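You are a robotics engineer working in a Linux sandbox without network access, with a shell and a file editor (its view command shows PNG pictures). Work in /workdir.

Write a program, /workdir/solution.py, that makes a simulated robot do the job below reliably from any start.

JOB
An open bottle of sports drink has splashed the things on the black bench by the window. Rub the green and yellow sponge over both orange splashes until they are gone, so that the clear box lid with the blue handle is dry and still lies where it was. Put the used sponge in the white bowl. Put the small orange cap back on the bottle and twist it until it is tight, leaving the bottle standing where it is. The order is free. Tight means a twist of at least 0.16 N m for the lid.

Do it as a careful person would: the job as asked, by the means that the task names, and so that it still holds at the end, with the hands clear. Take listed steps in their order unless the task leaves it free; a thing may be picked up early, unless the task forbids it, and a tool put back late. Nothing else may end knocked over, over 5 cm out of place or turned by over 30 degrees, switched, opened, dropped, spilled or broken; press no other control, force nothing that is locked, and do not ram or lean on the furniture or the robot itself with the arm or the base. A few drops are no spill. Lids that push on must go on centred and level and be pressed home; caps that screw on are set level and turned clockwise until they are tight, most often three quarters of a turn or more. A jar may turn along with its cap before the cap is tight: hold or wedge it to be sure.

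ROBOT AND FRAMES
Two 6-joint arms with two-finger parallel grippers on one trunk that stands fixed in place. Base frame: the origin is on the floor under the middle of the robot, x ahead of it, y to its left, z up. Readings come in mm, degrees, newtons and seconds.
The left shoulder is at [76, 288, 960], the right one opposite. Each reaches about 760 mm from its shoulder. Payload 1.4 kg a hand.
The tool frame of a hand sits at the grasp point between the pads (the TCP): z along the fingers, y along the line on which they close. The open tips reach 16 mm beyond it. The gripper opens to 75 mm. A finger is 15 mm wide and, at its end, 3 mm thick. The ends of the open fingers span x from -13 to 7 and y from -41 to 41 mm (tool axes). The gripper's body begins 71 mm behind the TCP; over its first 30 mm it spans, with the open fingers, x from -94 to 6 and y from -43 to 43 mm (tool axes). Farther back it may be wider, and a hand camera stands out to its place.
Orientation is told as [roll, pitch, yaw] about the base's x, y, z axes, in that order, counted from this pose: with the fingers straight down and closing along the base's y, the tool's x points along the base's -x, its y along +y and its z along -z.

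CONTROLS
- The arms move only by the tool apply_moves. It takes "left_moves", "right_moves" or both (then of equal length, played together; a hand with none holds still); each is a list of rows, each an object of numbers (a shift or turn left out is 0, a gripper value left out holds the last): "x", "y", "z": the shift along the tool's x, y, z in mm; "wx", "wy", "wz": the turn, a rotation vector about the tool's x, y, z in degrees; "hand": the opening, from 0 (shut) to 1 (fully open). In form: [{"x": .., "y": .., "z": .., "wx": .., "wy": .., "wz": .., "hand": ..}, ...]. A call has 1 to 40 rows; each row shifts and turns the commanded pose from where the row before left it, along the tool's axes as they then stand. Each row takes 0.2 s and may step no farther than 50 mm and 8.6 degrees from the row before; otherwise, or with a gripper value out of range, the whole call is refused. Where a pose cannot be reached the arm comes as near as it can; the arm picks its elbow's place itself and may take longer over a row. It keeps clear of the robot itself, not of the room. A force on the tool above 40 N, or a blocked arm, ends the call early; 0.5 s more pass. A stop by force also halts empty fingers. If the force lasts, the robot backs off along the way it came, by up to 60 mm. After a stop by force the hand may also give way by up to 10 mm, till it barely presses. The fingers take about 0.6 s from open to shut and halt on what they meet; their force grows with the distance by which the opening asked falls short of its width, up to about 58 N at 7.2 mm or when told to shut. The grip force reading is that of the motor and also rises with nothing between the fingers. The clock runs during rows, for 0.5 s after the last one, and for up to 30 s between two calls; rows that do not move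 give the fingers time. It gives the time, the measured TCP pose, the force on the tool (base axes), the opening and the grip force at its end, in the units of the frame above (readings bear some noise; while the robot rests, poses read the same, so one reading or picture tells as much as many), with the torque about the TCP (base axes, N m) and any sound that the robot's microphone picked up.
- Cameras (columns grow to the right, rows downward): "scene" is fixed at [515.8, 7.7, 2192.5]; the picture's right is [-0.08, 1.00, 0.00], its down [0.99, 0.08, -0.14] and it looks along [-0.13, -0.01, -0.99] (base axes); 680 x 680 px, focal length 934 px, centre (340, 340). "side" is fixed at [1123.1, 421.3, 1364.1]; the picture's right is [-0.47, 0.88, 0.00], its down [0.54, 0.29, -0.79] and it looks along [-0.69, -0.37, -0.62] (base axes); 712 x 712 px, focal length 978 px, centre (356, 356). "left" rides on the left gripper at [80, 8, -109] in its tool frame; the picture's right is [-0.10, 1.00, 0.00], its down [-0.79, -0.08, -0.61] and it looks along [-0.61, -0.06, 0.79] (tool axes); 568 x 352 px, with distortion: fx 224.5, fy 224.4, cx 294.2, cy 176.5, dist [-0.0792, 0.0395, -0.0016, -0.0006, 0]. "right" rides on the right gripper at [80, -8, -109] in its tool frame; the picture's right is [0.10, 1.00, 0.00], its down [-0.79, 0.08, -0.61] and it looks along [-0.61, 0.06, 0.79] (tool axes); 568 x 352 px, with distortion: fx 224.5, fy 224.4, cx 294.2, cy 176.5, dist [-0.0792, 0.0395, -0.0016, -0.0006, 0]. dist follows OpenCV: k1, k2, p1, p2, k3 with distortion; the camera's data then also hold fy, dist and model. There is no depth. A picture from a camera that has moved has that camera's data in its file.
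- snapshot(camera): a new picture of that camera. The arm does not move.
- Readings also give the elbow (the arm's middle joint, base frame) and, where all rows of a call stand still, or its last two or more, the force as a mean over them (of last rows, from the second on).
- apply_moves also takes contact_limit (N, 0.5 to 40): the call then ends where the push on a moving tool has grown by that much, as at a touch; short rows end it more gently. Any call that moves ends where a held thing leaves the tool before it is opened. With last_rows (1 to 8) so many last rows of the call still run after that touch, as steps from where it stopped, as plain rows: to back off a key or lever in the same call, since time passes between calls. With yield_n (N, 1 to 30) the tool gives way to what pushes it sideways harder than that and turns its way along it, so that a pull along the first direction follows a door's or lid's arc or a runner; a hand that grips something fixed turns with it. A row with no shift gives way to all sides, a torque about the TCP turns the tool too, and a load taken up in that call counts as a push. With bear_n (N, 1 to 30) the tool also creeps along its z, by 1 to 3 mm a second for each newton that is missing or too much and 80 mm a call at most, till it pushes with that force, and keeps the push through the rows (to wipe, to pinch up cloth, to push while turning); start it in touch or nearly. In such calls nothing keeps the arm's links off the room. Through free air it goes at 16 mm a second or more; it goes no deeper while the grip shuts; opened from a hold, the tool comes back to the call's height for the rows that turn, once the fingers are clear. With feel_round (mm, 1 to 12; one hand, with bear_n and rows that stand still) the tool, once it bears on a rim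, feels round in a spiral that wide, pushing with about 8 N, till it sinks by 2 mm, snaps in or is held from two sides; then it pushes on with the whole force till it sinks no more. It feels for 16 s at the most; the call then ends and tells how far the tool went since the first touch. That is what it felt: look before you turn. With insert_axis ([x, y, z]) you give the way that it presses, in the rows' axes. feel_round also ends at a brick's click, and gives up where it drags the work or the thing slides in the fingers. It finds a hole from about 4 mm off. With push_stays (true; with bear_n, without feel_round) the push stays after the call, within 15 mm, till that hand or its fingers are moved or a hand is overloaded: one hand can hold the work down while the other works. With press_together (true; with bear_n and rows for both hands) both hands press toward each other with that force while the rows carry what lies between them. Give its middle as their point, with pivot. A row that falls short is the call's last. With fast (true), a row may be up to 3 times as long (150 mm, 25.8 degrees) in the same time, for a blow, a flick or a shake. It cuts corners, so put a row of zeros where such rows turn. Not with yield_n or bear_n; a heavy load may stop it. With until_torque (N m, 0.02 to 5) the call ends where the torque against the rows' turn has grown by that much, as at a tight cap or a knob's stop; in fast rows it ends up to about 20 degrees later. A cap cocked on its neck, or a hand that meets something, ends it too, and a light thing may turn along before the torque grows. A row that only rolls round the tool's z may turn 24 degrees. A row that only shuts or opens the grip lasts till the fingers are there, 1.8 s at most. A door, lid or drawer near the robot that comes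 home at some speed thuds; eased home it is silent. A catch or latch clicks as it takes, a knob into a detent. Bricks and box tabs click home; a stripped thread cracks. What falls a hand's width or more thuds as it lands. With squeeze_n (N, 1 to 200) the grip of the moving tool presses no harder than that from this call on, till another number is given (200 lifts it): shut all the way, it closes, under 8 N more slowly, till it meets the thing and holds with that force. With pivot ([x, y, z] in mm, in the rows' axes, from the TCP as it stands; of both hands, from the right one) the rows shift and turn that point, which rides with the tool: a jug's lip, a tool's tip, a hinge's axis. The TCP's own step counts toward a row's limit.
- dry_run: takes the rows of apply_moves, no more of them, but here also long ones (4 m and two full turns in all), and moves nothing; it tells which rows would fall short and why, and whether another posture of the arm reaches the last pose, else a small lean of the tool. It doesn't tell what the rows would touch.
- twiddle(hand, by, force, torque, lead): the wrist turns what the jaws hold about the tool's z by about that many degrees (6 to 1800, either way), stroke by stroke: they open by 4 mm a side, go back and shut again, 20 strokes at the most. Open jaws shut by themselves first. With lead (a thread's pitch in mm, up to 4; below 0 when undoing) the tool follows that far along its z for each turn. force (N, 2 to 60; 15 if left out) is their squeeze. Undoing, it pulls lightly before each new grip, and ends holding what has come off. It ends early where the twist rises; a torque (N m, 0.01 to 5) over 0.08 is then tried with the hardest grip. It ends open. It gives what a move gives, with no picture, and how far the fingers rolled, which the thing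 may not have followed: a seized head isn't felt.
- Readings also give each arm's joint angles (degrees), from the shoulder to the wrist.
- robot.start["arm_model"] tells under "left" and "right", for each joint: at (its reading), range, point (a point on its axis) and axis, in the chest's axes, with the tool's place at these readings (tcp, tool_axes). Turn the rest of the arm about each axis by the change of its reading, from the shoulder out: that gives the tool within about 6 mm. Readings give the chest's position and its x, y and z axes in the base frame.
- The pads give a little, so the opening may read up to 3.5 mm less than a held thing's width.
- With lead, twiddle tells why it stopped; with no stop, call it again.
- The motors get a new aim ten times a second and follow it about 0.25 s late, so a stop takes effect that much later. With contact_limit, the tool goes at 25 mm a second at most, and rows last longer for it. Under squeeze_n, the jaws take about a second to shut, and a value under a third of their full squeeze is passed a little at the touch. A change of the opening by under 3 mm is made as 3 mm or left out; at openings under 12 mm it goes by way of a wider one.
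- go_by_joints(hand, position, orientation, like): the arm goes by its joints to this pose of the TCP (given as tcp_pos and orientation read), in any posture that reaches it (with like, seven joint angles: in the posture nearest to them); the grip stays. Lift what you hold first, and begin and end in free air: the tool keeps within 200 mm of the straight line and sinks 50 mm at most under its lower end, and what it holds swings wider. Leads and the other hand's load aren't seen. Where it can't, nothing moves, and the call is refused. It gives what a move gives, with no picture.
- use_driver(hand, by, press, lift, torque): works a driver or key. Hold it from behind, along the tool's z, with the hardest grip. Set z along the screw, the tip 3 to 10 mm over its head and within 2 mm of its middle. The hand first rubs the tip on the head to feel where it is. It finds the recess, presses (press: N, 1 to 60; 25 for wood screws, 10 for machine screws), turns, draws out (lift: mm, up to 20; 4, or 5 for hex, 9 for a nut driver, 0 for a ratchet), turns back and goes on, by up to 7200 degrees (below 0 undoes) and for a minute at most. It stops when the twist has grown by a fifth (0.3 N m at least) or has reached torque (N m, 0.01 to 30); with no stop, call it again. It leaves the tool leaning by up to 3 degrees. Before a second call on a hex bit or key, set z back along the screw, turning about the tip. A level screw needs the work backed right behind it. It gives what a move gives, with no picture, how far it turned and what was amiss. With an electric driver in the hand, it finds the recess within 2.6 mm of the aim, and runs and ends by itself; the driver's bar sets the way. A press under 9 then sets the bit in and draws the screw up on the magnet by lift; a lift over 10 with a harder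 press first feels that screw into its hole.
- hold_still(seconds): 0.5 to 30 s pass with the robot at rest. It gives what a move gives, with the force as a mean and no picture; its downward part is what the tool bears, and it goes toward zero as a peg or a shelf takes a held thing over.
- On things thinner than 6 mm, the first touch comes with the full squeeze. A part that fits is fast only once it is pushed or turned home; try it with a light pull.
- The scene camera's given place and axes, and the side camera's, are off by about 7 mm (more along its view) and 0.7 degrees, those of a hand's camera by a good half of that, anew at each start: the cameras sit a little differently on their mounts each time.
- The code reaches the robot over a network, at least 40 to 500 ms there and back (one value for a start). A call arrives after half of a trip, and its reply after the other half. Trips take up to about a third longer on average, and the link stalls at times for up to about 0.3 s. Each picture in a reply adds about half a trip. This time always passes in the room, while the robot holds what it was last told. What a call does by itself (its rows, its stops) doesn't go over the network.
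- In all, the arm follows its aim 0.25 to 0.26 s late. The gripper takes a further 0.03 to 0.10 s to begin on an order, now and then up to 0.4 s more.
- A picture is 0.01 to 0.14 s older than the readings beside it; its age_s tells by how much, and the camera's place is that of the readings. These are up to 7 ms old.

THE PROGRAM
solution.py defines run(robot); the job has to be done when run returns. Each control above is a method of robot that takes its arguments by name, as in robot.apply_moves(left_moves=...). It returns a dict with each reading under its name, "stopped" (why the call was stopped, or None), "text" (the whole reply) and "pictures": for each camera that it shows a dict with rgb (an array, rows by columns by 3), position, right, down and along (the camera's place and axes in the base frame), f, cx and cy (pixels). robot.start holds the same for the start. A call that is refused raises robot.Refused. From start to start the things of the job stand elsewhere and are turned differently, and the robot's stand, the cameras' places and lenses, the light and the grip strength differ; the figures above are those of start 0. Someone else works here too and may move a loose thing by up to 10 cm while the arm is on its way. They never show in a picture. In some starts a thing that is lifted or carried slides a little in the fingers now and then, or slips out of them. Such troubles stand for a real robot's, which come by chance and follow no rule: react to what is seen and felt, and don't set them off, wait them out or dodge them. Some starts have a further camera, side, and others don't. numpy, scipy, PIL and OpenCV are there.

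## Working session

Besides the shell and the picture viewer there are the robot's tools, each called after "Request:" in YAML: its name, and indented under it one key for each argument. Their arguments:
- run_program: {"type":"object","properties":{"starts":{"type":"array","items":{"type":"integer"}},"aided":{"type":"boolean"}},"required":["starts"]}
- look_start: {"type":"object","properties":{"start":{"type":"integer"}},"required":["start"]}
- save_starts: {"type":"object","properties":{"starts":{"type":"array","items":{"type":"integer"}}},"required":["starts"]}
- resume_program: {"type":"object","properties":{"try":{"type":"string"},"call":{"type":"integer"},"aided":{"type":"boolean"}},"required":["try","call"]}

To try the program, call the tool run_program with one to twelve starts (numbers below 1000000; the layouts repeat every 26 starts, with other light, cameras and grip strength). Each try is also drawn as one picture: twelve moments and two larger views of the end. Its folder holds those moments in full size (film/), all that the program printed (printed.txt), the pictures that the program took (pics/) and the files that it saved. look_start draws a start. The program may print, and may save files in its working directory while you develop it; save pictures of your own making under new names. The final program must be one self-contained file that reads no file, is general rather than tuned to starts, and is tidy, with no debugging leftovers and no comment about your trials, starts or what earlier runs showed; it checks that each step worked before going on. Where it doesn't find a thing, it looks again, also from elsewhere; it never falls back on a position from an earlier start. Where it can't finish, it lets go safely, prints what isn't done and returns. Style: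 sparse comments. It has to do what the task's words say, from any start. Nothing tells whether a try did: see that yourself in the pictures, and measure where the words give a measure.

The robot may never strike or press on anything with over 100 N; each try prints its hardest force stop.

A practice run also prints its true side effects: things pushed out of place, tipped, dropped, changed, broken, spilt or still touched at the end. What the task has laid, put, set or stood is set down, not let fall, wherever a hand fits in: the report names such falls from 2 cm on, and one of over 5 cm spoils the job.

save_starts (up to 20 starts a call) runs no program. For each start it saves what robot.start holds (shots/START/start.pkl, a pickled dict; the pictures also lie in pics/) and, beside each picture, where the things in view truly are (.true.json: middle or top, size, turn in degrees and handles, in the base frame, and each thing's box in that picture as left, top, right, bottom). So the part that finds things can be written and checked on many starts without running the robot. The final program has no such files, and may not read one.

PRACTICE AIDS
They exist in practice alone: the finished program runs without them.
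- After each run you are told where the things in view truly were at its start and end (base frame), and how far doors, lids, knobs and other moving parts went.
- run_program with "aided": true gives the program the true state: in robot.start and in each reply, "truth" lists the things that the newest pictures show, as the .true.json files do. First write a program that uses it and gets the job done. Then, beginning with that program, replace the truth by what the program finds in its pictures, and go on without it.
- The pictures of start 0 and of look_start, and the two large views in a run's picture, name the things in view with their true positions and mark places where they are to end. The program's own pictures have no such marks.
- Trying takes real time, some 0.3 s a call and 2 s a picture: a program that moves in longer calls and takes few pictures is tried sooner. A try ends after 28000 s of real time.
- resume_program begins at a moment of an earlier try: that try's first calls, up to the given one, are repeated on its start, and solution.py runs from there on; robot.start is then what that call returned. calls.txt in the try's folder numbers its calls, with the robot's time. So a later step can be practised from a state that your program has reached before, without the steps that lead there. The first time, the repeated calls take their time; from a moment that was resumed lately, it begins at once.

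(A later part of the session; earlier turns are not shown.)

```bash
cd /workdir; awk '/^RIM/{p=1} p' runs/050_start2141/log.txt | grep -v "pred\|cand\|snap" | cut -c1-230
```

```text
RIM [ 5.5  0.1 -4.9]
#157  r 8  t289 [413.2 -271.8 678.8] [-2.3 -2.9 93.8] F [0.7 -0.3 -0.3] M [0.01 -0.03 0.01] op 30.4 37.1  (410,-278,665,-149,0) (406,-277,546,-30,0) 
#158  r 6  t291 [421.2 -268.5 677.6] [8.3 -2.9 93.4] F [-4.7 -0.4 3.2] M [-0.03 0.01 -0.05] op 30.4 36.4  (417,-274,668,-149,10) (406,-277,546,-30,0) 
   sight 1.0 -1.7 20 [-0.1  0.1  0.1] [-0.9 -1.9]
#160  r 2  t293 [421 -269.4 677.9] [8.2 -2.8 93.4] F [2.8 1.7 -2] M [0 0 -0.04] op 30.4 36.7  (417,-274,667,-149,10) (406,-277,546,-30,0) 
#161  r 2  t294 [417.3 -270.7 676.7] [8.7 -3 93.2] F [-3.2 0.5 -0.4] M [-0.01 -0.05 -0.03] op 30.4 36.9  (413,-276,666,-149,11) (406,-277,546,-30,0) 
   start [6.1 0.1 7.7]
#162  r 13  t298 [411 -270.9 664.6] [7.8 -2.9 93.4] F [2.1 0.5 3.5] M [0.07 -0.14 0] op 30.4 37.2  (407,-278,655,-149,10) (406,-278,547,-30,0) 
   hooked [ 0.   0.1 -4.2]
#163  r 3  t299 [414.2 -269.7 664.4] [7.3 -3.1 93.5] F [-1.7 -1.3 5.5] M [-0.05 -0.03 0.02] op 30.4 37.0  (411,-277,655,-149,9) (408,-277,547,-30,1) 
   bear [ 3.4  1.2 -4.6]
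#164  r 3  t301 [410.9 -271.4 665.2] [3.7 -3.1 93.6] F [2.1 0.4 2] M [-0.04 -0.02 0.02] op 30.4 37.2  (407,-279,654,-149,6) (406,-278,547,-30,0) 
   bear [ 0.9 -0.4 -4.6]
#165  r 3  t302 [410.8 -270.9 665.5] [0.2 -3.1 93.9] F [2.7 0.4 1.4] M [0.02 0 0.05] op 30.4 37.1  (407,-278,653,-149,1) (405,-278,547,-30,1) 
   bear [ 1.8 -0.  -5.1]
#166  r 3  t303 [405.4 -270.7 665.6] [-1.9 -3.1 93.7] F [1.5 0 1.7] M [-0.03 0.27 0.03] op 30.4 37.0  (402,-278,653,-150,0) (402,-278,547,-30,0) 
   bear [-2.9  0.4 -5.2]
#167  r 3  t305 [405.5 -270.2 664.5] [-1.9 -3.2 93.9] F [0 0.4 9.2] M [0.01 0.32 -0.04] op 30.4 36.8  (402,-278,653,-150,0) (403,-278,547,-30,0) 
   bear [-2.8  0.9 -6.3]
SEAT 0 [-2.8  0.9 -6.3]
   sight 0.81 -8.2 10 [-0.   0.4 -0.2] [-2.5  1.3]
SEATED [-0.3 -0.1 -6.5]
#169 go_by_joints r 0 {'hand': 'right', 'position': [405.5, -270.2, 664.5], 'orientation': [-1.9, -3.2, 93.9], 'like': [10.7, 50.0, 0.0, 115.8, 11.9, 87.1, -83.1]} t306 [406 -271.1 665.8] [-1.9 -3 93.8] F [0.7 0.5 0.2] M [-0.02 0.
#170  r 4  t308 [403.2 -269.3 661.3] [-1.6 -3.5 93.9] F [3.4 0.5 22.7] M [-0.19 0.48 0] op 30.4 36.2  (403,-278,653,-150,0) (403,-278,546,-30,0) 
#171  r 2  t309 [403.1 -269.4 660.8] [-1.7 -3.5 93.9] F [0.9 -0.5 27.1] M [-0.1 0.36 -0.01] op 30.4 37.4  (403,-278,653,-150,0) (403,-278,546,-30,0) 
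#172  r 2  t310 [403 -269.7 660.9] [-1.6 -3.5 93.8] F [0.5 0 28.3] M [-0.17 0.53 -0.03] op 30.4 36.4  (403,-278,653,-150,0) (403,-278,546,-30,0) 
#173  r 2  t312 [405.1 -271.3 660.4] [-1.3 -3.7 86] F [0.2 0.1 29.3] M [-0.11 0.18 0.04] op 30.4 36.6  (403,-278,653,-157,0) (403,-278,546,-30,0) 
#174  r 2  t313 [405.6 -272.2 660] [-0.9 -3.7 78.2] F [-1.8 0.5 30.1] M [-0.12 0.18 0.06] op 30.4 37.1  (403,-278,653,-165,0) (403,-278,546,-30,0) 
#175  r 2  t314 [405.8 -272.9 660.1] [-0.5 -3.7 70.4] F [0.8 0.6 30] M [0 0.22 0.11] op 30.4 37.0  (403,-278,653,-172,0) (403,-278,546,-30,0) 
#176  r 2  t315 [405.8 -273.5 659.6] [0.1 -3.5 62.8] F [-1.2 0 29.9] M [-0.1 0.03 0.12] op 30.4 36.6  (403,-278,653,-180,0) (403,-278,546,-30,0) 
#177  r 2  t316 [405.9 -274.3 659.4] [0.8 -3.1 55] F [0.5 1.9 30.7] M [-0.28 0.09 0.09] op 30.4 36.5  (403,-278,653,172,0) (403,-278,546,-30,0) 
#178  r 2  t318 [405.7 -275 659.2] [1.1 -2.9 47.4] F [-0.7 1.6 29.9] M [-0.25 0.25 0.05] op 30.4 37.0  (403,-278,652,165,0) (403,-278,546,-30,0) 
#179  r 2  t319 [405.8 -275.9 659.2] [1.4 -2.6 39.7] F [-2.4 1.9 29.7] M [-0.22 0.04 0.03] op 30.4 36.7  (403,-278,652,157,0) (403,-278,546,-30,0) 
#180  r 2  t320 [405.6 -276.3 658.9] [1.7 -2 32.3] F [-3 0.5 30.6] M [-0.13 0.05 0.09] op 30.4 37.1  (403,-278,652,150,0) (403,-278,546,-30,0) 
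#181  r 2  t321 [405.1 -277.1 658.5] [2.1 -1.6 24.9] F [-0.8 0.3 30.4] M [-0.26 0.04 0.13] op 30.4 36.9  (403,-278,652,142,0) (403,-278,546,-30,0) 
#182  r 2  t322 [405.1 -277.7 658.3] [2.3 -1.1 17.5] F [0.4 0.8 29.5] M [-0.24 0.25 0.12] op 30.4 35.9  (403,-278,652,135,0) (403,-278,546,-30,0) 
#183  r 2  t324 [405.1 -278.2 658.8] [2.4 -0.7 9.9] F [-1.9 0.1 29.2] M [-0.26 0.04 0.15] op 30.4 36.4  (403,-278,652,128,0) (403,-278,546,-30,0) 
#184  r 2  t325 [404.8 -279.3 659.3] [2.4 -0.5 2.5] F [1.5 1.7 26.3] M [-0.19 0.29 0.13] op 30.4 36.8  (403,-278,652,120,0) (403,-278,546,-30,0) 
#185  r 2  t326 [404.3 -279.6 659.5] [2.3 -0.5 -5] F [2.4 1.2 26] M [-0.05 0.45 0.11] op 30.4 36.3  (403,-278,652,113,0) (403,-278,546,-30,0) 
#186  r 2  t327 [403.9 -280 659.6] [2.5 -0.3 -12.6] F [3.2 0.9 24.9] M [-0.01 0.4 0.14] op 30.4 36.3  (403,-278,652,106,0) (403,-278,546,-30,0) 
#187  r 2  t329 [403.4 -280.3 659.7] [2.5 -0.2 -19.7] F [0.2 -0.5 26.5] M [0.02 0.24 0.09] op 30.4 36.7  (403,-278,652,98,0) (403,-278,546,-30,0) 
#188  r 2  t330 [403 -280.4 659.8] [2.6 0.1 -26.9] F [1 0.5 26.5] M [0.08 0.22 0.1] op 30.4 36.3  (403,-278,652,91,0) (403,-278,546,-30,0) 
#189  r 2  t331 [402.5 -280.9 660] [3 0.2 -34.4] F [2.1 -0.5 25.5] M [0.07 0.39 0.11] op 30.4 36.5  (403,-278,652,84,0) (403,-278,546,-30,0) 
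#190  r 2  t333 [401.7 -280.6 660.2] [3.2 0.4 -41.9] F [-0.7 -1 26] M [0.19 0.28 0.14] op 30.4 36.6  (403,-278,651,76,0) (403,-278,546,-30,0) 
#191  r 2  t334 [401.6 -281 660.4] [3.2 0.8 -49.5] F [1.3 -0.1 25.8] M [0.04 0.28 0.12] op 30.4 36.3  (403,-278,651,69,0) (403,-278,546,-30,0) 
#192  r 2  t335 [401.3 -281 660.6] [3.3 1.2 -56.8] F [1.9 0.1 26] M [0.02 0.15 0.11] op 30.4 36.2  (403,-278,651,62,0) (403,-278,546,-30,0) 
#193  r 2  t336 [400.6 -280.8 660.9] [3.4 1.3 -64.2] F [-0.5 -0.6 26.8] M [0.2 0.15 0.19] op 30.4 36.5  (403,-278,651,54,0) (403,-278,546,-30,0) 
#194  r 2  t337 [399 -280.6 660.8] [3.2 1.7 -71.5] F [2 -0.5 25.3] M [0.04 0.23 0.16] op 30.4 35.9  (403,-278,651,47,0) (403,-278,546,-30,0) 
TORQUES -0.02 0.06 [0.04, 0.06, 0.11, 0.12, 0.09, 0.05, 0.03, 0.09, 0.13, 0.12, 0.15, 0.13, 0.11, 0.14, 0.09, 0.1, 0.11, 0.14, 0.12, 0.11, 0.19, 0.16]
#195  r 2  t339 [400.7 -280 663.2] [3.5 1.8 -71.4] F [0.2 0 15.3] M [-0.03 0.14 0.01] op 30.4 36.7  (403,-278,651,47,0) (403,-278,546,-30,0) 
#196  r 2  t340 [401.2 -278.8 664.6] [3.6 1.9 -71.3] F [1 -0.1 6.9] M [0.07 0.13 0.01] op 30.4 36.4  (403,-278,651,47,0) (403,-278,546,-30,0) 
#197  r 2  t341 [401.2 -278.4 665.3] [3.6 2 -71.3] F [-1.6 0.5 3.7] M [0.01 0.02 0] op 30.4 36.1  (403,-278,651,47,0) (403,-278,546,-30,0) 
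#198  r 2  t342 [401.5 -278.1 665.8] [3.7 2.2 -71.3] F [-2.1 0.1 2.6] M [0 0.01 -0.06] op 30.4 36.2  (403,-278,651,47,0) (403,-278,547,-30,0) 
#199  r 1  t344 [401.6 -278.3 665.8] [3.8 2.2 -71.4] F [0.2 -0.3 0.4] M [0.01 0.04 -0.03] op 48.5 0.1  (403,-278,651,47,0) (403,-278,546,-30,0) 
#200  r 7  t346 [401 -277.9 690.2] [3.8 2.2 -71.3] F [2.4 -0.7 -3.2] M [-0.04 -0.01 -0.04] op 48.5 0.0  (403,-278,651,47,0) (403,-278,546,-30,0) 
STROKE 165 0.0
#201  r 32  t353 [406.6 -277.6 690.8] [-4.6 -18.7 94.6] F [-4.3 0.8 3] M [-0.06 -0.07 -0.04] op 48.5 0.1  (403,-278,651,47,0) (403,-278,546,-30,0) 
#202  r 5  t355 [404.9 -277.8 682.4] [-4.7 -18.6 94.6] F [-1 1.5 1.5] M [-0.05 0.05 0] op 48.5 0.0  (403,-278,651,47,0) (403,-278,546,-30,0) 
recentre 0.77 [ 0.8 -0.5] 0.53
LEVEL 0.94
#204  r 7  t358 [408.1 -278.2 664.6] [-5 -18.7 94.6] F [-1 0.9 3.4] M [-0.08 0.02 -0.05] op 48.5 0.0  (403,-278,651,47,0) (403,-278,546,-30,0) 
recentre 0.69 [-0.   0.5] 0.44
LEVEL 0.81
#206  r 1 {'squeeze_n': 40.0} t360 [409.9 -278.1 664.1] [-5.1 -18.7 95] F [-1.5 0.9 2.8] M [-0.02 -0.04 0] op 30.6 37.0  (405,-278,651,47,1) (404,-278,547,-30,0) 
#207  r 4  t361 [404.4 -279.4 659.2] [-4.3 -18.3 94.9] F [1.2 1.5 25.4] M [-0.08 0.05 -0.08] op 30.6 36.6  (404,-278,651,47,0) (404,-278,547,-30,0) 
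#208  r 2  t363 [404.7 -279.6 658.9] [-4.3 -18.3 94.9] F [-0.2 1.1 27.4] M [-0.03 0.04 -0.1] op 30.6 36.8  (404,-278,651,47,0) (404,-278,546,-30,0) 
#209  r 2  t364 [405.4 -279.4 659.1] [-4.3 -18.3 94.9] F [-0.6 0.9 27.9] M [-0.05 0.04 -0.09] op 30.6 36.5  (404,-278,651,47,0) (404,-278,546,-30,0) 
#210  r 2  t365 [403.9 -280 659.2] [-4.1 -18.6 87.6] F [0 0.4 25] M [-0.05 0.04 0.05] op 30.6 36.5  (404,-278,651,40,0) (404,-278,547,-30,0) 
#211  r 2  t366 [402.4 -279.7 659.1] [-4 -18.8 80.2] F [1.3 0.1 25.2] M [0 0.12 0.03] op 30.6 36.7  (404,-278,651,32,0) (403,-278,546,-31,0) 
#212  r 2  t368 [401.3 -278.9 659.2] [-3.7 -19.2 72.9] F [2.6 -0.4 23.9] M [-0.06 0.15 0.04] op 30.6 36.6  (404,-278,651,24,0) (403,-278,546,-31,0) 
#213  r 2  t369 [401.6 -279.4 659.5] [-3.7 -19.4 65.5] F [-1.5 0.1 26.3] M [-0.05 0.04 0.05] op 30.6 36.5  (404,-278,651,17,0) (403,-278,546,-31,0) 
#214  r 2  t370 [399.5 -278.7 659.3] [-3.3 -19.5 57.7] F [1.9 -0.3 23.7] M [0.06 0.15 0.08] op 30.6 37.0  (403,-278,651,9,0) (403,-278,546,-31,0) 
#215  r 2  t371 [398.4 -278.8 659.2] [-2.9 -19.6 50.2] F [1.6 -0.8 24.5] M [-0.05 0.06 0.09] op 30.6 37.0  (404,-278,651,1,0) (403,-278,546,-31,0) 
#216  r 2  t373 [397.3 -278.8 659.1] [-2.6 -19.9 42.6] F [1.2 -0.6 24.3] M [-0.04 0.22 0.06] op 30.6 36.3  (403,-278,651,-7,0) (403,-278,546,-31,0) 
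#217  r 2  t374 [396.6 -278.6 659.2] [-2.2 -19.9 34.8] F [0.3 -0.4 22.8] M [0.08 0.03 0.12] op 30.6 36.3  (403,-278,650,-15,0) (403,-278,546,-31,0) 
#218  r 2  t375 [395.6 -278.1 658.4] [-1.7 -19.8 27.1] F [0.9 1.3 27.5] M [-0.05 0.07 0.08] op 30.6 36.1  (403,-278,650,-23,0) (403,-278,546,-31,0) 
#219  r 2  t376 [395.4 -277.8 658.2] [-1.1 -19.6 19.5] F [0.8 -0.3 27.6] M [-0.15 0 0.07] op 30.6 36.8  (404,-278,650,-30,0) (403,-278,546,-31,0) 
#220  r 2  t378 [395.2 -277 658.3] [-1.1 -19.5 12.1] F [-1 -0.4 28.5] M [-0.1 0.04 0.13] op 30.6 35.9  (404,-278,650,-37,0) (403,-278,546,-31,0) 
#221  r 2  t379 [394.8 -277.4 657.6] [-0.7 -18.7 5] F [1.7 -0.4 30.1] M [-0.07 0 0.23] op 30.6 36.1  (404,-278,650,-44,0) (404,-278,546,-31,0) 
#222  r 2  t380 [394.8 -276.7 656.9] [-0.2 -17.9 -1.6] F [-1.4 0.1 30.4] M [-0.08 -0.12 0.25] op 30.6 36.2  (404,-278,650,-50,0) (404,-278,546,-31,0) 
TORQUES -0.1 0.08 [0.05, 0.03, 0.04, 0.05, 0.08, 0.09, 0.06, 0.12, 0.08, 0.07, 0.13, 0.23, 0.25]
#223  r 2  t381 [400.1 -276 660.9] [0 -18.7 -1.6] F [-2.5 -0.1 16.8] M [0.03 -0.13 -0.04] op 30.6 35.8  (404,-278,650,-50,0) (404,-278,547,-31,0) 
#224  r 2  t382 [401 -276 662.2] [-0.1 -18.8 -1.6] F [-0.5 0 9.9] M [-0.05 0.05 0.06] op 30.6 36.5  (404,-278,650,-50,0) (404,-278,547,-31,0) 
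#225  r 2  t384 [401.6 -275.9 663.4] [-0.1 -18.9 -1.5] F [1.3 0.5 5] M [-0.07 0.07 0.05] op 30.6 36.1  (404,-278,650,-50,0) (404,-278,547,-31,0) 
#226  r 2  t385 [401.8 -276.1 663.9] [-0.1 -18.9 -1.6] F [-1.7 -0.9 0.3] M [-0.03 -0.09 0.05] op 30.6 35.8  (404,-278,650,-50,0) (404,-278,547,-31,0) 
#227  r 1  t386 [401.8 -276 663.9] [-0.1 -18.9 -1.5] F [-1.2 0.2 0.4] M [0.02 -0.02 0.01] op 47.6 0.2  (403,-278,650,-50,0) (403,-278,546,-31,0) 
#228  r 7  t388 [401.6 -276.4 689.2] [-0.1 -18.5 -1.6] F [1.8 0.2 -2.7] M [0.01 -0.06 0.01] op 47.6 0.1  (403,-278,650,-50,0) (403,-278,546,-31,0) 
STROKE 261 0.0
#229  r 30  t395 [407.9 -277.3 691] [-4.6 -18.6 94.5] F [-2.2 1.6 2.1] M [-0.06 -0.03 -0.05] op 47.6 0.0  (403,-278,650,-50,0) (403,-278,546,-31,0) 
#230  r 5  t397 [405.3 -277.5 681.7] [-4.5 -18.6 94.4] F [-4 1.2 4.1] M [-0.09 0.06 -0.05] op 47.6 0.0  (403,-278,650,-50,0) (403,-278,546,-31,0) 
recentre 1.0 [ 0.5 -0.1] 0.53
LEVEL 1.0
#232  r 6  t400 [408.5 -277.1 663.6] [-4.6 -18.6 94.5] F [-1.7 0 1.6] M [-0.04 0.07 -0.03] op 47.6 0.0  (403,-278,650,-50,0) (403,-278,546,-31,0) 
recentre 0.85 [-0.2  0.5] 0.44
LEVEL 0.9
#234  r 1 {'squeeze_n': 40.0} t402 [410.1 -276.6 663.5] [-4.9 -18.7 95] F [-0.1 0 2.2] M [-0.01 -0.04 0.01] op 30.6 36.3  (405,-278,650,-50,0) (404,-278,547,-31,0) 
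#235  r 4  t404 [407.7 -277.6 659.3] [-4.4 -18.3 94.8] F [-0.4 -0.5 27.7] M [0.03 0.15 -0.1] op 30.6 36.4  (405,-278,650,-50,0) (404,-278,547,-31,0) 
#236  r 2  t405 [408.3 -276.9 658.9] [-4.1 -18.3 94.8] F [-2.1 -0.7 30.9] M [0.01 0.14 -0.06] op 30.6 35.8  (405,-278,650,-50,1) (405,-278,547,-31,0) 
#237  r 2  t406 [408.6 -276.7 658.8] [-3.9 -18.2 94.8] F [-1.8 -0.6 30.8] M [-0.02 0.12 -0.06] op 30.6 36.6  (406,-278,650,-50,1) (405,-278,547,-31,1) 
#238  r 2  t407 [407.5 -275.8 659.1] [-3.7 -18.4 88.3] F [-0.3 -1.1 28.4] M [-0.03 0.19 0.07] op 30.6 36.1  (405,-276,650,-56,0) (405,-275,547,-37,0) 
#239  r 2  t408 [406.9 -275.5 659.1] [-3.4 -18.7 82.1] F [0 -1.5 26.8] M [0.01 0.37 0.27] op 30.6 36.4  (405,-275,650,-62,0) (405,-275,546,-40,0) 
#240  r 2  t410 [404.6 -275.3 658.9] [-3 -18.8 75.7] F [1.9 -0.4 26] M [0.09 0.49 0.24] op 30.6 35.9  (405,-274,650,-68,0) (405,-274,546,-43,0) 
TORQUES -0.06 0.05 [0.07, 0.27, 0.24]
#241  r 2  t411 [408.2 -274.2 661.2] [-3.4 -19 76] F [-0.1 -1.3 17.3] M [-0.01 0.29 0.01] op 30.6 35.6  (405,-274,650,-68,0) (405,-274,546,-43,0) 
#242  r 2  t412 [408.5 -273.8 662.6] [-3.3 -19.2 76] F [-2.9 0.3 8.1] M [0 0.01 -0.03] op 30.6 36.0  (405,-274,650,-68,0) (405,-274,546,-43,0) 
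#243  r 2  t413 [409.1 -273.5 663.5] [-3.2 -19.2 75.9] F [-3 -0.7 4.3] M [-0.01 -0.02 0.01] op 30.6 36.3  (406,-274,650,-68,0) (405,-274,547,-43,0) 
#244  r 2  t414 [409.2 -272.5 664] [-3.3 -19.2 76.1] F [-3.2 -1.2 2.2] M [-0.02 -0.09 0.03] op 30.6 36.4  (406,-274,650,-68,0) (405,-274,547,-43,0) 
#245  r 1  t416 [409.3 -273 664] [-3.3 -19.2 76] F [-0.9 -0.3 2.1] M [0 -0.01 -0.01] op 47.6 0.0  (405,-274,650,-68,0) (405,-274,546,-43,0) 
#246  r 7  t418 [409 -273.3 688.9] [-2.8 -19.1 75.8] F [2.1 1.6 -2.3] M [0.02 0.03 -0.02] op 47.6 0.1  (405,-274,650,-68,0) (405,-274,546,-43,0) 
STROKE 280 0.2
#247  r 30  t425 [408.1 -276.4 689.9] [-4.4 -18.6 94.5] F [-3.3 1.5 -0.4] M [-0.05 -0.05 -0.08] op 47.6 0.0  (405,-274,650,-68,0) (405,-274,546,-43,0) 
#248  r 5  t426 [405.5 -276 681.9] [-4 -18.6 94.4] F [-1.7 0.5 0.9] M [-0.01 0.02 -0.04] op 47.6 0.1  (405,-274,650,-68,0) (405,-274,546,-43,0) 
recentre 1.0 [1.6 3.5] 0.53
LEVEL 1.0
#250  r 7  t429 [412.7 -272.8 664.2] [-4.9 -18.8 94.8] F [-0.3 -1.5 1.2] M [-0.07 0.01 0.04] op 47.6 0.2  (405,-274,650,-68,0) (405,-274,546,-43,0) 
recentre 0.96 [0.  1.7] 0.43
LEVEL 0.94
#252  r 5  t432 [408.8 -270.6 663.6] [-4.8 -18.8 94.8] F [2.5 -1 -2.4] M [-0.06 0.05 0.04] op 47.6 0.0  (405,-274,650,-68,0) (405,-274,546,-43,0) 
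#253  r 1 {'squeeze_n': 40.0} t433 [409 -270.7 663.6] [-4.9 -18.8 94.8] F [1.7 -0.8 -0.1] M [-0.01 0 0.02] op 30.4 36.4  (404,-274,650,-68,0) (405,-274,547,-43,0) 
#254  r 4  t435 [407.1 -272.1 658.6] [-4.4 -18.3 94.6] F [0.6 -0.3 25.4] M [0.15 0.34 0] op 30.4 36.7  (405,-274,650,-68,0) (405,-274,546,-43,0) 
#255  r 2  t436 [408.2 -271.9 658.3] [-4.2 -18.3 94.5] F [-2 -1.2 30.8] M [0.07 0.17 -0.08] op 30.4 36.5  (405,-274,650,-68,0) (405,-274,546,-43,0) 
#256  r 2  t437 [408.6 -272 658.2] [-3.9 -18.2 94.3] F [-2.4 -0.2 29.7] M [0.05 0.16 -0.12] op 30.4 36.8  (406,-274,650,-67,0) (405,-274,547,-42,0) 
#257  r 2  t439 [408.1 -271.4 658.5] [-3.6 -18.6 87.5] F [-0.2 -0.1 29.4] M [0.04 0.26 0.15] op 30.4 36.9  (406,-272,650,-74,0) (405,-272,547,-48,0) 
#258  r 2  t440 [408 -270.2 658.5] [-3.4 -19 81.2] F [-1.6 -0.2 28.2] M [0.01 0.16 0.22] op 30.4 36.5  (406,-270,650,-80,0) (406,-270,547,-55,0) 
#259  r 2  t441 [407.2 -268.8 658.6] [-3.1 -19.1 74.6] F [0.4 -1.2 28] M [-0.01 0.25 0.27] op 30.4 36.8  (407,-269,650,-86,0) (406,-269,546,-60,0) 
TORQUES -0.1 0.05 [0.15, 0.22, 0.27]
#260  r 2  t442 [409.9 -267.6 660.7] [-3.3 -19.4 74.8] F [0.2 0.1 17.1] M [-0.07 0.16 -0.08] op 30.4 36.5  (407,-268,650,-86,0) (407,-268,547,-60,0) 
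#261  r 2  t444 [410.4 -266.2 662.2] [-3.3 -19.4 74.9] F [-4.3 -0.9 7.4] M [-0.01 -0.07 0] op 30.4 36.8  (407,-269,650,-86,0) (407,-269,547,-60,0) 
#262  r 2  t445 [410.7 -265.6 663] [-3.3 -19.3 74.9] F [-2.5 -0.9 3.4] M [0.02 -0.06 0] op 30.4 36.9  (407,-268,650,-86,0) (407,-268,547,-60,0) 
#263  r 2  t446 [410.7 -264.8 663.7] [-3.2 -19.2 74.9] F [0 -1.4 0.6] M [0 -0.03 0.07] op 30.3 36.7  (407,-268,650,-86,1) (406,-268,547,-60,1) 
#264  r 1  t447 [411 -265.1 663.7] [-3.2 -19.2 74.9] F [-1.6 0 1.7] M [0.02 0.01 0.02] op 48.3 0.1  (405,-268,650,-86,0) (405,-268,546,-60,0) 
#265  r 7  t450 [411.5 -264.9 688.3] [-2.9 -19.1 74.8] F [3.8 -0.3 -4.3] M [0.02 -0.07 0.03] op 48.3 0.0  (405,-268,650,-86,0) (405,-268,546,-60,0) 
STROKE 300 0.2
recentre 1.0 [0.3 5.4] 0.58
LEVEL 1.0
#267  r 7  t452 [412.9 -265 778.6] [-2.9 -19.1 74.8] F [-1.4 -1.4 -3.5] M [0.01 -0.07 0.02] op 48.3 0.1  (405,-268,650,-86,0) (405,-268,546,-60,0) 
#268  r 18  t457 [353.4 -329.3 858.8] [1.4 -3.9 4.8] F [3.3 0.6 -2.4] M [0.03 0 0.02] op 48.3 0.0  (405,-268,650,-86,0) (405,-268,546,-60,0) 
```

```bash
cd /workdir; cat dev/t39.py; python dev/t39.py 047 048 049 050 | cut -c1-260; grep -rl "side effects" runs | head
```

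```text
import glob,re,sys,numpy as np
np.set_printoptions(suppress=True,linewidth=200)
def wrap(a): return (a+180)%360-180
A=[]
for d in sorted(sum([glob.glob(f'/workdir/runs/{r}_*') for r in sys.argv[1:]],[])):
    L=open(d+'/log.txt').read().split('\n'); rows=[]; total=0
    for l in L:
        m=re.findall(r'\(([-\d.,]+)\)',l); v=re.findall(r'\[([-\d. e]+)\]',l)
        if l.startswith('#') and ' r ' in l and len(m)==2 and len(v)>=4 and '{' not in l:
            c,b=[[float(x) for x in s.split(',')] for s in m]; v=[[float(x) for x in s.split()] for s in v[:4]]
            if len(b)>4 and len(c)>4: rows.append((c,b,v))
        if l.startswith('TORQUES'):
            felt=eval(l.split(' ',3)[3]); n=len(felt); idle,drag=map(float,l.split()[1:3])
            (c0,b0,v0),(c1,b1,v1)=rows[-n-1],rows[-1]
            turn=-wrap(b1[3]-b0[3]); rel=-wrap(c1[3]-c0[3])-turn
            if total>230:
                out=np.array([b0[0]-60,b0[1]+300]); r=np.linalg.norm(out); out/=r; left=np.array([-out[1],out[0]])
                D=np.array(b1[:2])-b0[:2]; H=np.array(v1[0][:2])-v0[0][:2]
                piv=np.array([D[1],-D[0]])/max(np.radians(turn),1e-3)
                F=np.mean([x[2][2] for x in rows[-n-2:]],0)
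                print(d.split('/')[-1].ljust(16),'r%3.0f'%r,'rel%3.0f bottle%3.0f'%(rel,turn),'drift',np.round([D@out,D@left]),'pivot',np.round([piv@out,piv@left]) if turn>5 else '-','hand',np.round([H@out,H@left],1),'F',np.round([F[:2]@out,F[:2]@left,F[2]],1),idle,drag,felt)
        if l.startswith('STROKE'): total=float(l.split()[1])
047_start2163    r365 rel  8 bottle  9 drift [-1.  0.] pivot [2. 6.] hand [-3.1 -0.4] F [-0.6 -0.1 30.7] 0.04 0.04 [0.41, 0.43, 0.43]
047_start2163    r364 rel  0 bottle 17 drift [0. 0.] pivot [0. 0.] hand [-1.6  0.8] F [-1.2 -0.7 30.5] 0.08 0.08 [0.42, 0.42, 0.47]
047_start2163    r363 rel  0 bottle 20 drift [-4. -3.] pivot [-8. 12.] hand [-7.3 -2.9] F [ 1.4 -2.2 30.3] 0.08 0.0 [0.5, 0.4, 0.25]
047_start2163    r359 rel  0 bottle 17 drift [-2. -0.] pivot [-1.  7.] hand [-3.4 -0.3] F [ 0.4 -1.4 31.4] 0.12 0.04 [0.42, 0.36, 0.44]
047_start2163    r357 rel  1 bottle 17 drift [-3.  1.] pivot [ 3. 10.] hand [-3.2  1.9] F [-0.5 -1.4 30.2] 0.1 0.08 [0.47, 0.34, 0.44]
047_start2163    r354 rel  0 bottle 19 drift [-3.  3.] pivot [10.  9.] hand [-2.7  3.3] F [-2.1 -1.8 30.4] 0.14 0.12 [0.42, 0.34, 0.34]
047_start2163    r350 rel -1 bottle 21 drift [-7. -4.] pivot [-10.  19.] hand [-10.6  -1.3] F [ 0.7 -1.7 31.1] 0.12 0.0 [0.26, 0.29, 0.16]
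047_start2163    r341 rel  0 bottle 21 drift [-7. -2.] pivot [-5. 19.] hand [-10.7   1.7] F [ 2.9 -1.7 30.2] 0.1 -0.04 [0.2, 0.2, 0.29]
048_start1329    r459 rel 15 bottle  5 drift [1. 1.] pivot - hand [-2.6  2.3] F [-1.2 -0.3 27.3] 0.02 0.2 [0.35, 0.36, 0.34]
048_start1329    r460 rel  3 bottle 10 drift [0. 0.] pivot [0. 0.] hand [-1.9  0.9] F [-1.6 -0.6 27.6] 0.18 0.2 [0.46, 0.4]
048_start2083    r451 rel 12 bottle  1 drift [-1. -0.] pivot - hand [-1.9 -0.4] F [-2.  -0.3 27.8] 0.1 0.16 [0.34, 0.42]
048_start2126    r433 rel 14 bottle  5 drift [ 2. -0.] pivot - hand [-1.1  1.4] F [-0.4 -0.2 28.8] 0.02 0.09 [0.26, 0.31, 0.32]
048_start2141    r344 rel 11 bottle  2 drift [0. 1.] pivot - hand [-1.9  0. ] F [-0.6 -0.6 28.9] -0.06 0.04 [0.24, 0.34]
048_start2163    r381 rel 12 bottle  1 drift [0. 0.] pivot - hand [-1.5 -1.1] F [-0.7 -0.  31.2] 0.04 0.13 [0.35, 0.34]
048_start2218    r324 rel 12 bottle  1 drift [0. 0.] pivot - hand [-2.6  0.5] F [-0.8 -0.1 29.6] 0.04 0.1 [0.32, 0.3]
048_start2300    r316 rel 13 bottle -0 drift [0. 0.] pivot - hand [-2.4 -0.2] F [-0.7 -0.1 31.1] 0.04 0.05 [0.31, 0.31]
048_start304     r390 rel 13 bottle -0 drift [0. 0.] pivot - hand [-0.7 -0.8] F [-0.9  0.2 30. ] 0.04 0.07 [0.35, 0.39]
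048_start306     r444 rel  8 bottle  6 drift [2. 1.] pivot [  8. -20.] hand [-1.9  2.4] F [-2.2 -0.6 29.8] 0.06 0.08 [0.29, 0.31]
048_start3152    r314 rel  7 bottle  5 drift [-0. -1.] pivot - hand [0.2 0.1] F [-0.  -0.9 29. ] 0.12 0.1 [0.37, 0.49]
048_start3378    r321 rel  4 bottle  9 drift [1. 3.] pivot [19. -6.] hand [-0.3  3.2] F [-1.5  0.1 31. ] 0.02 0.13 [0.31, 0.45]
048_start686305  r341 rel  9 bottle  4 drift [0. 1.] pivot - hand [-1.7  0. ] F [-0.9  0.2 29.4] -0.08 0.04 [0.26, 0.28]
049_start1329    r437 rel  8 bottle  4 drift [1. 1.] pivot - hand [-1.8 -0.2] F [-2.5 -0.1 28.8] 0.12 0.13 [0.44, 0.42]
049_start2083    r442 rel  8 bottle  5 drift [-0.  1.] pivot - hand [-2.6  0.1] F [-1.7 -0.8 28.2] 0.14 0.16 [0.41, 0.47]
049_start2126    r430 rel 13 bottle -0 drift [-1.  0.] pivot - hand [-1.4  0.4] F [-0.5 -0.8 29.6] 0.03 0.09 [0.36, 0.34]
049_start2163    r367 rel 12 bottle -0 drift [0. 0.] pivot - hand [-0.1 -1.8] F [-0.2 -0.3 31. ] 0.08 0.09 [0.36, 0.37]
049_start306     r430 rel 11 bottle  8 drift [0. 0.] pivot [0. 0.] hand [-2.7 -0.2] F [-0.7 -0.6 29.7] 0.02 0.09 [0.29, 0.27, 0.36]
049_start4163    r439 rel  7 bottle  5 drift [1. 1.] pivot - hand [-0.1  0.4] F [-1.6 -0.2 28.6] 0.14 0.16 [0.32, 0.45]
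049_start4180    r430 rel 12 bottle -0 drift [0. 0.] pivot - hand [-1.3 -1.1] F [-0.7 -0.1 29.7] -0.07 0.08 [0.3, 0.33]
049_start4191    r368 rel  9 bottle  3 drift [0. 1.] pivot - hand [-1.  -0.5] F [-1.6  0.1 30.4] 0.08 0.12 [0.36, 0.4]
049_start4221    r344 rel 10 bottle  2 drift [0. 0.] pivot - hand [-2.4  0.1] F [ 0.8 -0.9 28.5] 0.0 0.05 [0.25, 0.34]
049_start4244    r313 rel  6 bottle  6 drift [-1.  0.] pivot [ 1. 10.] hand [-1.4 -0.7] F [-0.8 -0.2 31. ] 0.11 0.15 [0.43, 0.42]
049_start4267    r443 rel 11 bottle  1 drift [0. 0.] pivot - hand [-0.9  0.6] F [-0.8 -0.1 27.8] 0.16 0.16 [0.39, 0.5]
049_start4284    r429 rel 13 bottle -0 drift [0. 0.] pivot - hand [-0.7  0.1] F [-0.2 -0.8 29.2] 0.04 0.08 [0.29, 0.35]
050_start1329    r441 rel  9 bottle  3 drift [-0.  1.] pivot - hand [-2.3  0.1] F [-0.9 -0.9 27.6] 0.14 0.16 [0.45, 0.43]
050_start2083    r441 rel  8 bottle  5 drift [0. 0.] pivot - hand [-2.5 -0.8] F [-1.8 -0.7 28.5] 0.12 0.15 [0.4, 0.45]
050_start2126    r430 rel 11 bottle  2 drift [0. 1.] pivot - hand [-0.1  1. ] F [-0.8 -0.2 29.8] 0.03 0.1 [0.29, 0.34]
050_start2141    r346 rel  6 bottle 12 drift [0. 4.] pivot [19. -1.] hand [-3.9  1.7] F [-0.5 -0.8 28.6] -0.06 0.05 [0.07, 0.27, 0.24]
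050_start2141    r346 rel  1 bottle 18 drift [1. 5.] pivot [16. -4.] hand [-1.2  3.3] F [-1.2 -0.5 29.2] -0.1 0.05 [0.15, 0.22, 0.27]
050_start2300    r314 rel 13 bottle -0 drift [0. 0.] pivot - hand [-3.5 -0.4] F [-0.5 -0.6 29.4] -0.1 0.05 [0.26, 0.32]
050_start304     r387 rel 13 bottle -0 drift [0. 0.] pivot - hand [0.1 0.5] F [ 0.3 -0.2 30.3] 0.1 0.09 [0.36, 0.32]
050_start3152    r314 rel  8 bottle  4 drift [0. 0.] pivot - hand [-0.2 -1.4] F [-0.6 -0.4 31.2] 0.12 0.12 [0.4, 0.45]
050_start4163    r440 rel 10 bottle  2 drift [0. 0.] pivot - hand [-1.8  0.1] F [-1.1 -0.3 27.9] 0.04 0.18 [0.45, 0.38]
050_start4191    r367 rel  8 bottle  4 drift [0. 1.] pivot - hand [-1.5  1.2] F [-1.7 -0.7 31.5] 0.04 0.12 [0.37, 0.51]
050_start4221    r343 rel 11 bottle  1 drift [-1.  0.] pivot - hand [-3.5  0.5] F [ 0.3 -0.6 28.4] -0.06 0.06 [0.25, 0.35]
050_start4267    r440 rel  4 bottle  7 drift [1. 1.] pivot [ 8. -8.] hand [-0.2  0.6] F [-2.7  0.2 28.7] 0.01 0.15 [0.44, 0.45]
050_start4345    r439 rel  8 bottle  4 drift [0. 0.] pivot - hand [-2.5 -0.4] F [-2.  -0.1 28.3] 0.08 0.13 [0.33, 0.48]
```

```bash
cd /workdir; ls runs | cut -d_ -f1 | uniq -c | tail -14 | tr '\n' ' '; echo; grep -l "slant" runs/*/solution.py | cut -d/ -f2 | cut -d_ -f1 | uniq | tr '\n' ' '; echo; python dev/t39.py 039 040 041 043 044 045 046 | cut -c1-200
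```

```text
      8 037       8 038       8 039      10 040      10 041      10 042       3 043      10 044       1 045       1 046       1 047      12 048      12 049      12 050 
017 018 019 020 021 022 023 024 025 031 032 033 034 035 036 037 038 039 040 041 042 043 044 045 046 047 048 049 050 
039_start1042    r346 rel  8 bottle 12 drift [-3. -2.] pivot [-11.  13.] hand [-4.9 -1.1] F [ 0.9 -0.1 29.4] 0.06 0.14 [0.32, 0.3, 0.35]
039_start1042    r343 rel  0 bottle 13 drift [-2. -1.] pivot [-6. 11.] hand [-3.7 -0.3] F [ 0.6  0.  29.4] 0.04 0.14 [0.41, 0.4]
039_start1124    r311 rel  7 bottle 11 drift [-1.  0.] pivot [0. 5.] hand [-2.9 -0.1] F [-0.4  0.3 30.2] 0.09 0.14 [0.36, 0.34, 0.47]
039_start1206    r371 rel  7 bottle  5 drift [-1. -1.] pivot - hand [-1.7 -0.2] F [ 1.3 -1.1 29.9] 0.04 0.1 [0.3, 0.36]
039_start1329    r439 rel  7 bottle  6 drift [-1. -0.] pivot [-0. 10.] hand [-2.6 -0.3] F [-0.1 -0.1 27.1] 0.1 0.16 [0.46, 0.4]
039_start1370    r390 rel 10 bottle  2 drift [-1. -1.] pivot - hand [-1.3 -1.1] F [ 0.2  0.4 30.4] -0.02 0.1 [0.33, 0.34]
039_start1411    r327 rel 13 bottle -0 drift [0. 0.] pivot - hand [-0.9  1.3] F [ 0.6 -0.9 29.2] 0.04 0.07 [0.3, 0.32]
039_start1452    r382 rel 11 bottle  1 drift [0. 0.] pivot - hand [-0.4 -1.3] F [-0.  -0.5 30.2] 0.0 0.07 [0.27, 0.32]
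039_start1493    r317 rel  7 bottle  6 drift [-1. -1.] pivot [-9. 10.] hand [-2.5 -1.2] F [ 0.1 -0.6 29.2] 0.0 0.06 [0.28, 0.33]
040_start2083    r439 rel  4 bottle  9 drift [-2. -2.] pivot [-13.  12.] hand [-3.1 -1.5] F [ 0.3 -0.7 27.4] 0.05 0.13 [0.41, 0.39]
040_start2126    r430 rel  8 bottle  5 drift [-1. -1.] pivot - hand [-2.2 -0.5] F [ 0.7 -1.  28.4] -0.04 0.09 [0.37, 0.29]
040_start2141    r348 rel 11 bottle  6 drift [1. 2.] pivot [ 18. -11.] hand [-1.3 -0.4] F [ 0.3 -0.1 30. ] 0.02 0.05 [0.22, 0.27, 0.25]
040_start2141    r347 rel  2 bottle  9 drift [1. 1.] pivot [ 6. -7.] hand [-1.   0.9] F [-0.2  0.3 29.6] -0.08 0.05 [0.25, 0.32]
040_start2163    r367 rel  7 bottle  5 drift [-1. -1.] pivot - hand [-2.5 -0.1] F [ 1.3  0.2 30.2] 0.05 0.1 [0.37, 0.51]
040_start2188    r381 rel  7 bottle  4 drift [0. 0.] pivot - hand [-2.6 -0.9] F [-0.3  0.  31.3] 0.06 0.11 [0.35, 0.44]
040_start2218    r322 rel  6 bottle  6 drift [0. 0.] pivot [0. 0.] hand [-0.2 -0.1] F [ 0.4 -0.6 29.9] 0.04 0.11 [0.36, 0.43]
040_start2255    r311 rel 12 bottle  6 drift [-1. -0.] pivot [-0. 10.] hand [-1.3 -1.2] F [ 0.3 -0.4 28.8] 0.07 0.12 [0.28, 0.36, 0.33]
040_start2263    r314 rel 10 bottle  2 drift [0. 0.] pivot - hand [ 0.3 -0.1] F [ 0.2 -0.4 29.9] 0.01 0.13 [0.37, 0.44]
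040_start2300    r314 rel 11 bottle  2 drift [0. 0.] pivot - hand [-0.3 -0.3] F [ 0.4  0.3 29.2] -0.02 0.06 [0.32, 0.31]
040_start2316    r347 rel  3 bottle  9 drift [-1.  0.] pivot [2. 6.] hand [-2.  -0.1] F [ 0.8 -0.5 30.8] 0.06 0.11 [0.44, 0.41]
041_start3120    r341 rel 13 bottle -0 drift [0. 0.] pivot - hand [ 0.1 -0.9] F [ 0.8 -0.5 30. ] 0.04 0.07 [0.27, 0.37]
041_start3152    r314 rel  8 bottle  4 drift [0. 0.] pivot - hand [-0.8 -0.5] F [ 0.7  0.3 31.1] 0.11 0.13 [0.4, 0.47]
041_start3179    r330 rel 12 bottle  1 drift [0. 0.] pivot - hand [-1.9  0.8] F [ 1.3 -0.5 27.8] 0.01 0.09 [0.29, 0.35]
041_start3208    r369 rel 10 bottle  1 drift [0. 0.] pivot - hand [0.2 0.3] F [ 0.6 -0.1 30.6] -0.04 0.07 [0.29, 0.34]
041_start3235    r321 rel  9 bottle  3 drift [-1. -1.] pivot - hand [-2.1  0.4] F [ 1.4  0.3 28.4] -0.09 0.09 [0.28, 0.39]
041_start3265    r364 rel  8 bottle  4 drift [0. 0.] pivot - hand [-1.8  0.9] F [ 0.4  0.6 31. ] 0.03 0.13 [0.44, 0.41]
041_start3292    r378 rel  9 bottle  4 drift [-1. -0.] pivot - hand [-0.4 -1.7] F [ 0.7 -0.7 29.3] 0.14 0.06 [0.3, 0.3]
041_start3323    r329 rel  7 bottle  5 drift [0. 0.] pivot - hand [-1.7 -0.1] F [ 0.4  0.2 31.8] 0.07 0.15 [0.33, 0.47]
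041_start3351    r305 rel  8 bottle  5 drift [-1.  0.] pivot - hand [-1.8 -1.1] F [-0.1 -1.  30.5] 0.02 0.09 [0.32, 0.3]
041_start3378    r322 rel  7 bottle  6 drift [-1. -1.] pivot [-10.   9.] hand [ 0.2 -0.8] F [ 0.5 -0.2 29. ] 0.05 0.15 [0.36, 0.43]
043_start686305  r347 rel  8 bottle  4 drift [0. 0.] pivot - hand [-2.5 -0.3] F [ 0.5 -0.5 28. ] -0.04 0.07 [0.31, 0.28]
043_start686331  r348 rel 11 bottle  1 drift [0. 0.] pivot - hand [-2.1 -1.1] F [ 0.6 -1.  29. ] -0.02 0.07 [0.26, 0.33]
043_start686357  r347 rel 11 bottle  2 drift [-0. -1.] pivot - hand [-2.5 -1.3] F [ 0.7 -0.7 28.6] -0.02 0.04 [0.27, 0.31]
044_start1329    r438 rel  2 bottle 55 drift [-15. -14.] pivot [-14.  15.] hand [-21.9  -9.6] F [ 1.7 -0.8 26.7] 0.14 0.16 [0.23, 0.28, 0.18, 0.23, 0.2, 0.35, 0.31, 0.34]
044_start2126    r430 rel  3 bottle 17 drift [-4. -5.] pivot [-16.  14.] hand [-5.8 -3.1] F [ 1.8 -0.7 28. ] -0.0 0.09 [0.17, 0.27, 0.22]
044_start2126    r426 rel  2 bottle 19 drift [-3. -6.] pivot [-18.   9.] hand [-4.8 -2.6] F [ 1.9 -0.1 28. ] -0.02 0.09 [0.22, 0.22, 0.3]
044_start2126    r422 rel  1 bottle 19 drift [-3. -6.] pivot [-18.   9.] hand [-7.7 -3. ] F [ 3.5 -0.6 27.2] -0.03 0.09 [0.26, 0.18, 0.21]
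044_start2141    r344 rel 15 bottle  3 drift [-0. -1.] pivot - hand [-2.5 -1.2] F [ 0.3 -0.2 29. ] -0.11 0.06 [0.22, 0.29, 0.32]
044_start2163    r365 rel  8 bottle  4 drift [-1.  0.] pivot - hand [-3.2  0.1] F [-0.4  0.3 30.6] 0.04 0.09 [0.36, 0.37]
044_start306     r428 rel  9 bottle 11 drift [-3. -3.] pivot [-15.  16.] hand [-3.6 -1.2] F [ 2.5 -0.8 27.8] -0.05 0.09 [0.29, 0.31, 0.36]
044_start3152    r313 rel 11 bottle  1 drift [0. 0.] pivot - hand [-0.9 -0.9] F [ 0.7 -0.8 30.4] 0.08 0.14 [0.33, 0.38]
044_start3378    r319 rel  2 bottle 10 drift [-2. -2.] pivot [-12.  11.] hand [-1.3 -0.4] F [ 1.6  0.  29. ] 0.04 0.12 [0.42, 0.43]
044_start686305  r343 rel  8 bottle  5 drift [-0. -1.] pivot - hand [-1.4 -1.3] F [ 1.7 -0.4 28.5] -0.04 0.06 [0.28, 0.31]
044_start686331  r343 rel 14 bottle  4 drift [0. 0.] pivot - hand [-3.2 -0.7] F [ 0.2  0.  29.3] -0.08 0.06 [0.22, 0.31, 0.29]
044_start686357  r343 rel 12 bottle -0 drift [0. 0.] pivot - hand [-1.8 -0.9] F [ 0.4  0.3 30.2] -0.07 0.06 [0.28, 0.29]
045_start2126    r430 rel 13 bottle  5 drift [-0. -1.] pivot - hand [-2.2  0.3] F [ 1.1 -0.9 29.6] 0.02 0.07 [0.36, 0.38, 0.35]
045_start2126    r430 rel  1 bottle 17 drift [3. 1.] pivot [  3. -10.] hand [2.6 2.1] F [-1.  -0.4 28.5] -0.06 0.12 [0.26, 0.33, 0.36]
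045_start2126    r433 rel  0 bottle 19 drift [-1. -4.] pivot [-12.   3.] hand [-4.9 -1.7] F [ 1.5 -0.5 27.8] 0.02 0.035 [0.35, 0.34, 0.24]
045_start2126    r432 rel  0 bottle 18 drift [-1. -3.] pivot [-9.  3.] hand [-2.8 -1. ] F [ 1.1  0.1 29.1] -0.0 0.07 [0.39, 0.33, 0.35]
045_start2126    r431 rel  0 bottle 19 drift [ 1. -3.] pivot [-9. -3.] hand [-2.6 -1. ] F [ 0.2 -0.3 29.2] -0.02 0.12 [0.36, 0.34, 0.29]
045_start2126    r432 rel  0 bottle 18 drift [ 3. -2.] pivot [ -6. -10.] hand [-0.8  0.9] F [-1.6 -0.1 27.6] -0.02 0.16 [0.41, 0.27, 0.33]
045_start2126    r431 rel  0 bottle 21 drift [-4. -7.] pivot [-19.  11.] hand [-10.3  -3.5] F [ 3.1  0.2 27.3] -0.04 0.0 [0.17, 0.19, 0.18]
046_start3378    r320 rel  8 bottle 10 drift [-3. -2.] pivot [-12.  17.] hand [-4.2  0.5] F [-0.9 -0.4 28.8] 0.12 0.04 [0.34, 0.34, 0.36]
046_start3378    r317 rel  0 bottle 18 drift [1. 0.] pivot [ 0. -3.] hand [-1.3  1.7] F [-1.3 -0.2 28.6] 0.06 0.08 [0.44, 0.44, 0.45]
046_start3378    r318 rel  0 bottle 17 drift [-3. -1.] pivot [-4. 10.] hand [-3.4 -1. ] F [-0.1  0.1 30. ] 0.03 0.0 [0.45, 0.37, 0.44]
046_start3378    r315 rel  1 bottle 17 drift [ 0. -2.] pivot [-7. -0.] hand [-3.5 -0.7] F [-0.3  0.7 28.6] 0.04 0.04 [0.39, 0.38, 0.36]
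046_start3378    r315 rel  0 bottle 17 drift [4. 1.] pivot [  4. -13.] hand [1.3 2.3] F [-1.8  0.9 29.1] 0.11 0.08 [0.36, 0.51, 0.42]
046_start3378    r317 rel  0 bottle 17 drift [5. 2.] pivot [  8. -17.] hand [2.  2.5] F [-3.2  1.3 28.8] 0.06 0.12 [0.33, 0.33, 0.39]
046_start3378    r321 rel  1 bottle 16 drift [ 1. -3.] pivot [-11.  -4.] hand [-0.5 -1.5] F [ 1.2  0.8 28.4] -0.04 0.0 [0.39, 0.44, 0.45]
046_start3378    r322 rel  1 bottle 17 drift [ 1. -5.] pivot [-17.  -4.] hand [-0.7 -4. ] F [ 1.5  1.7 29.2] 0.01 -0.04 [0.33, 0.35, 0.39]
```

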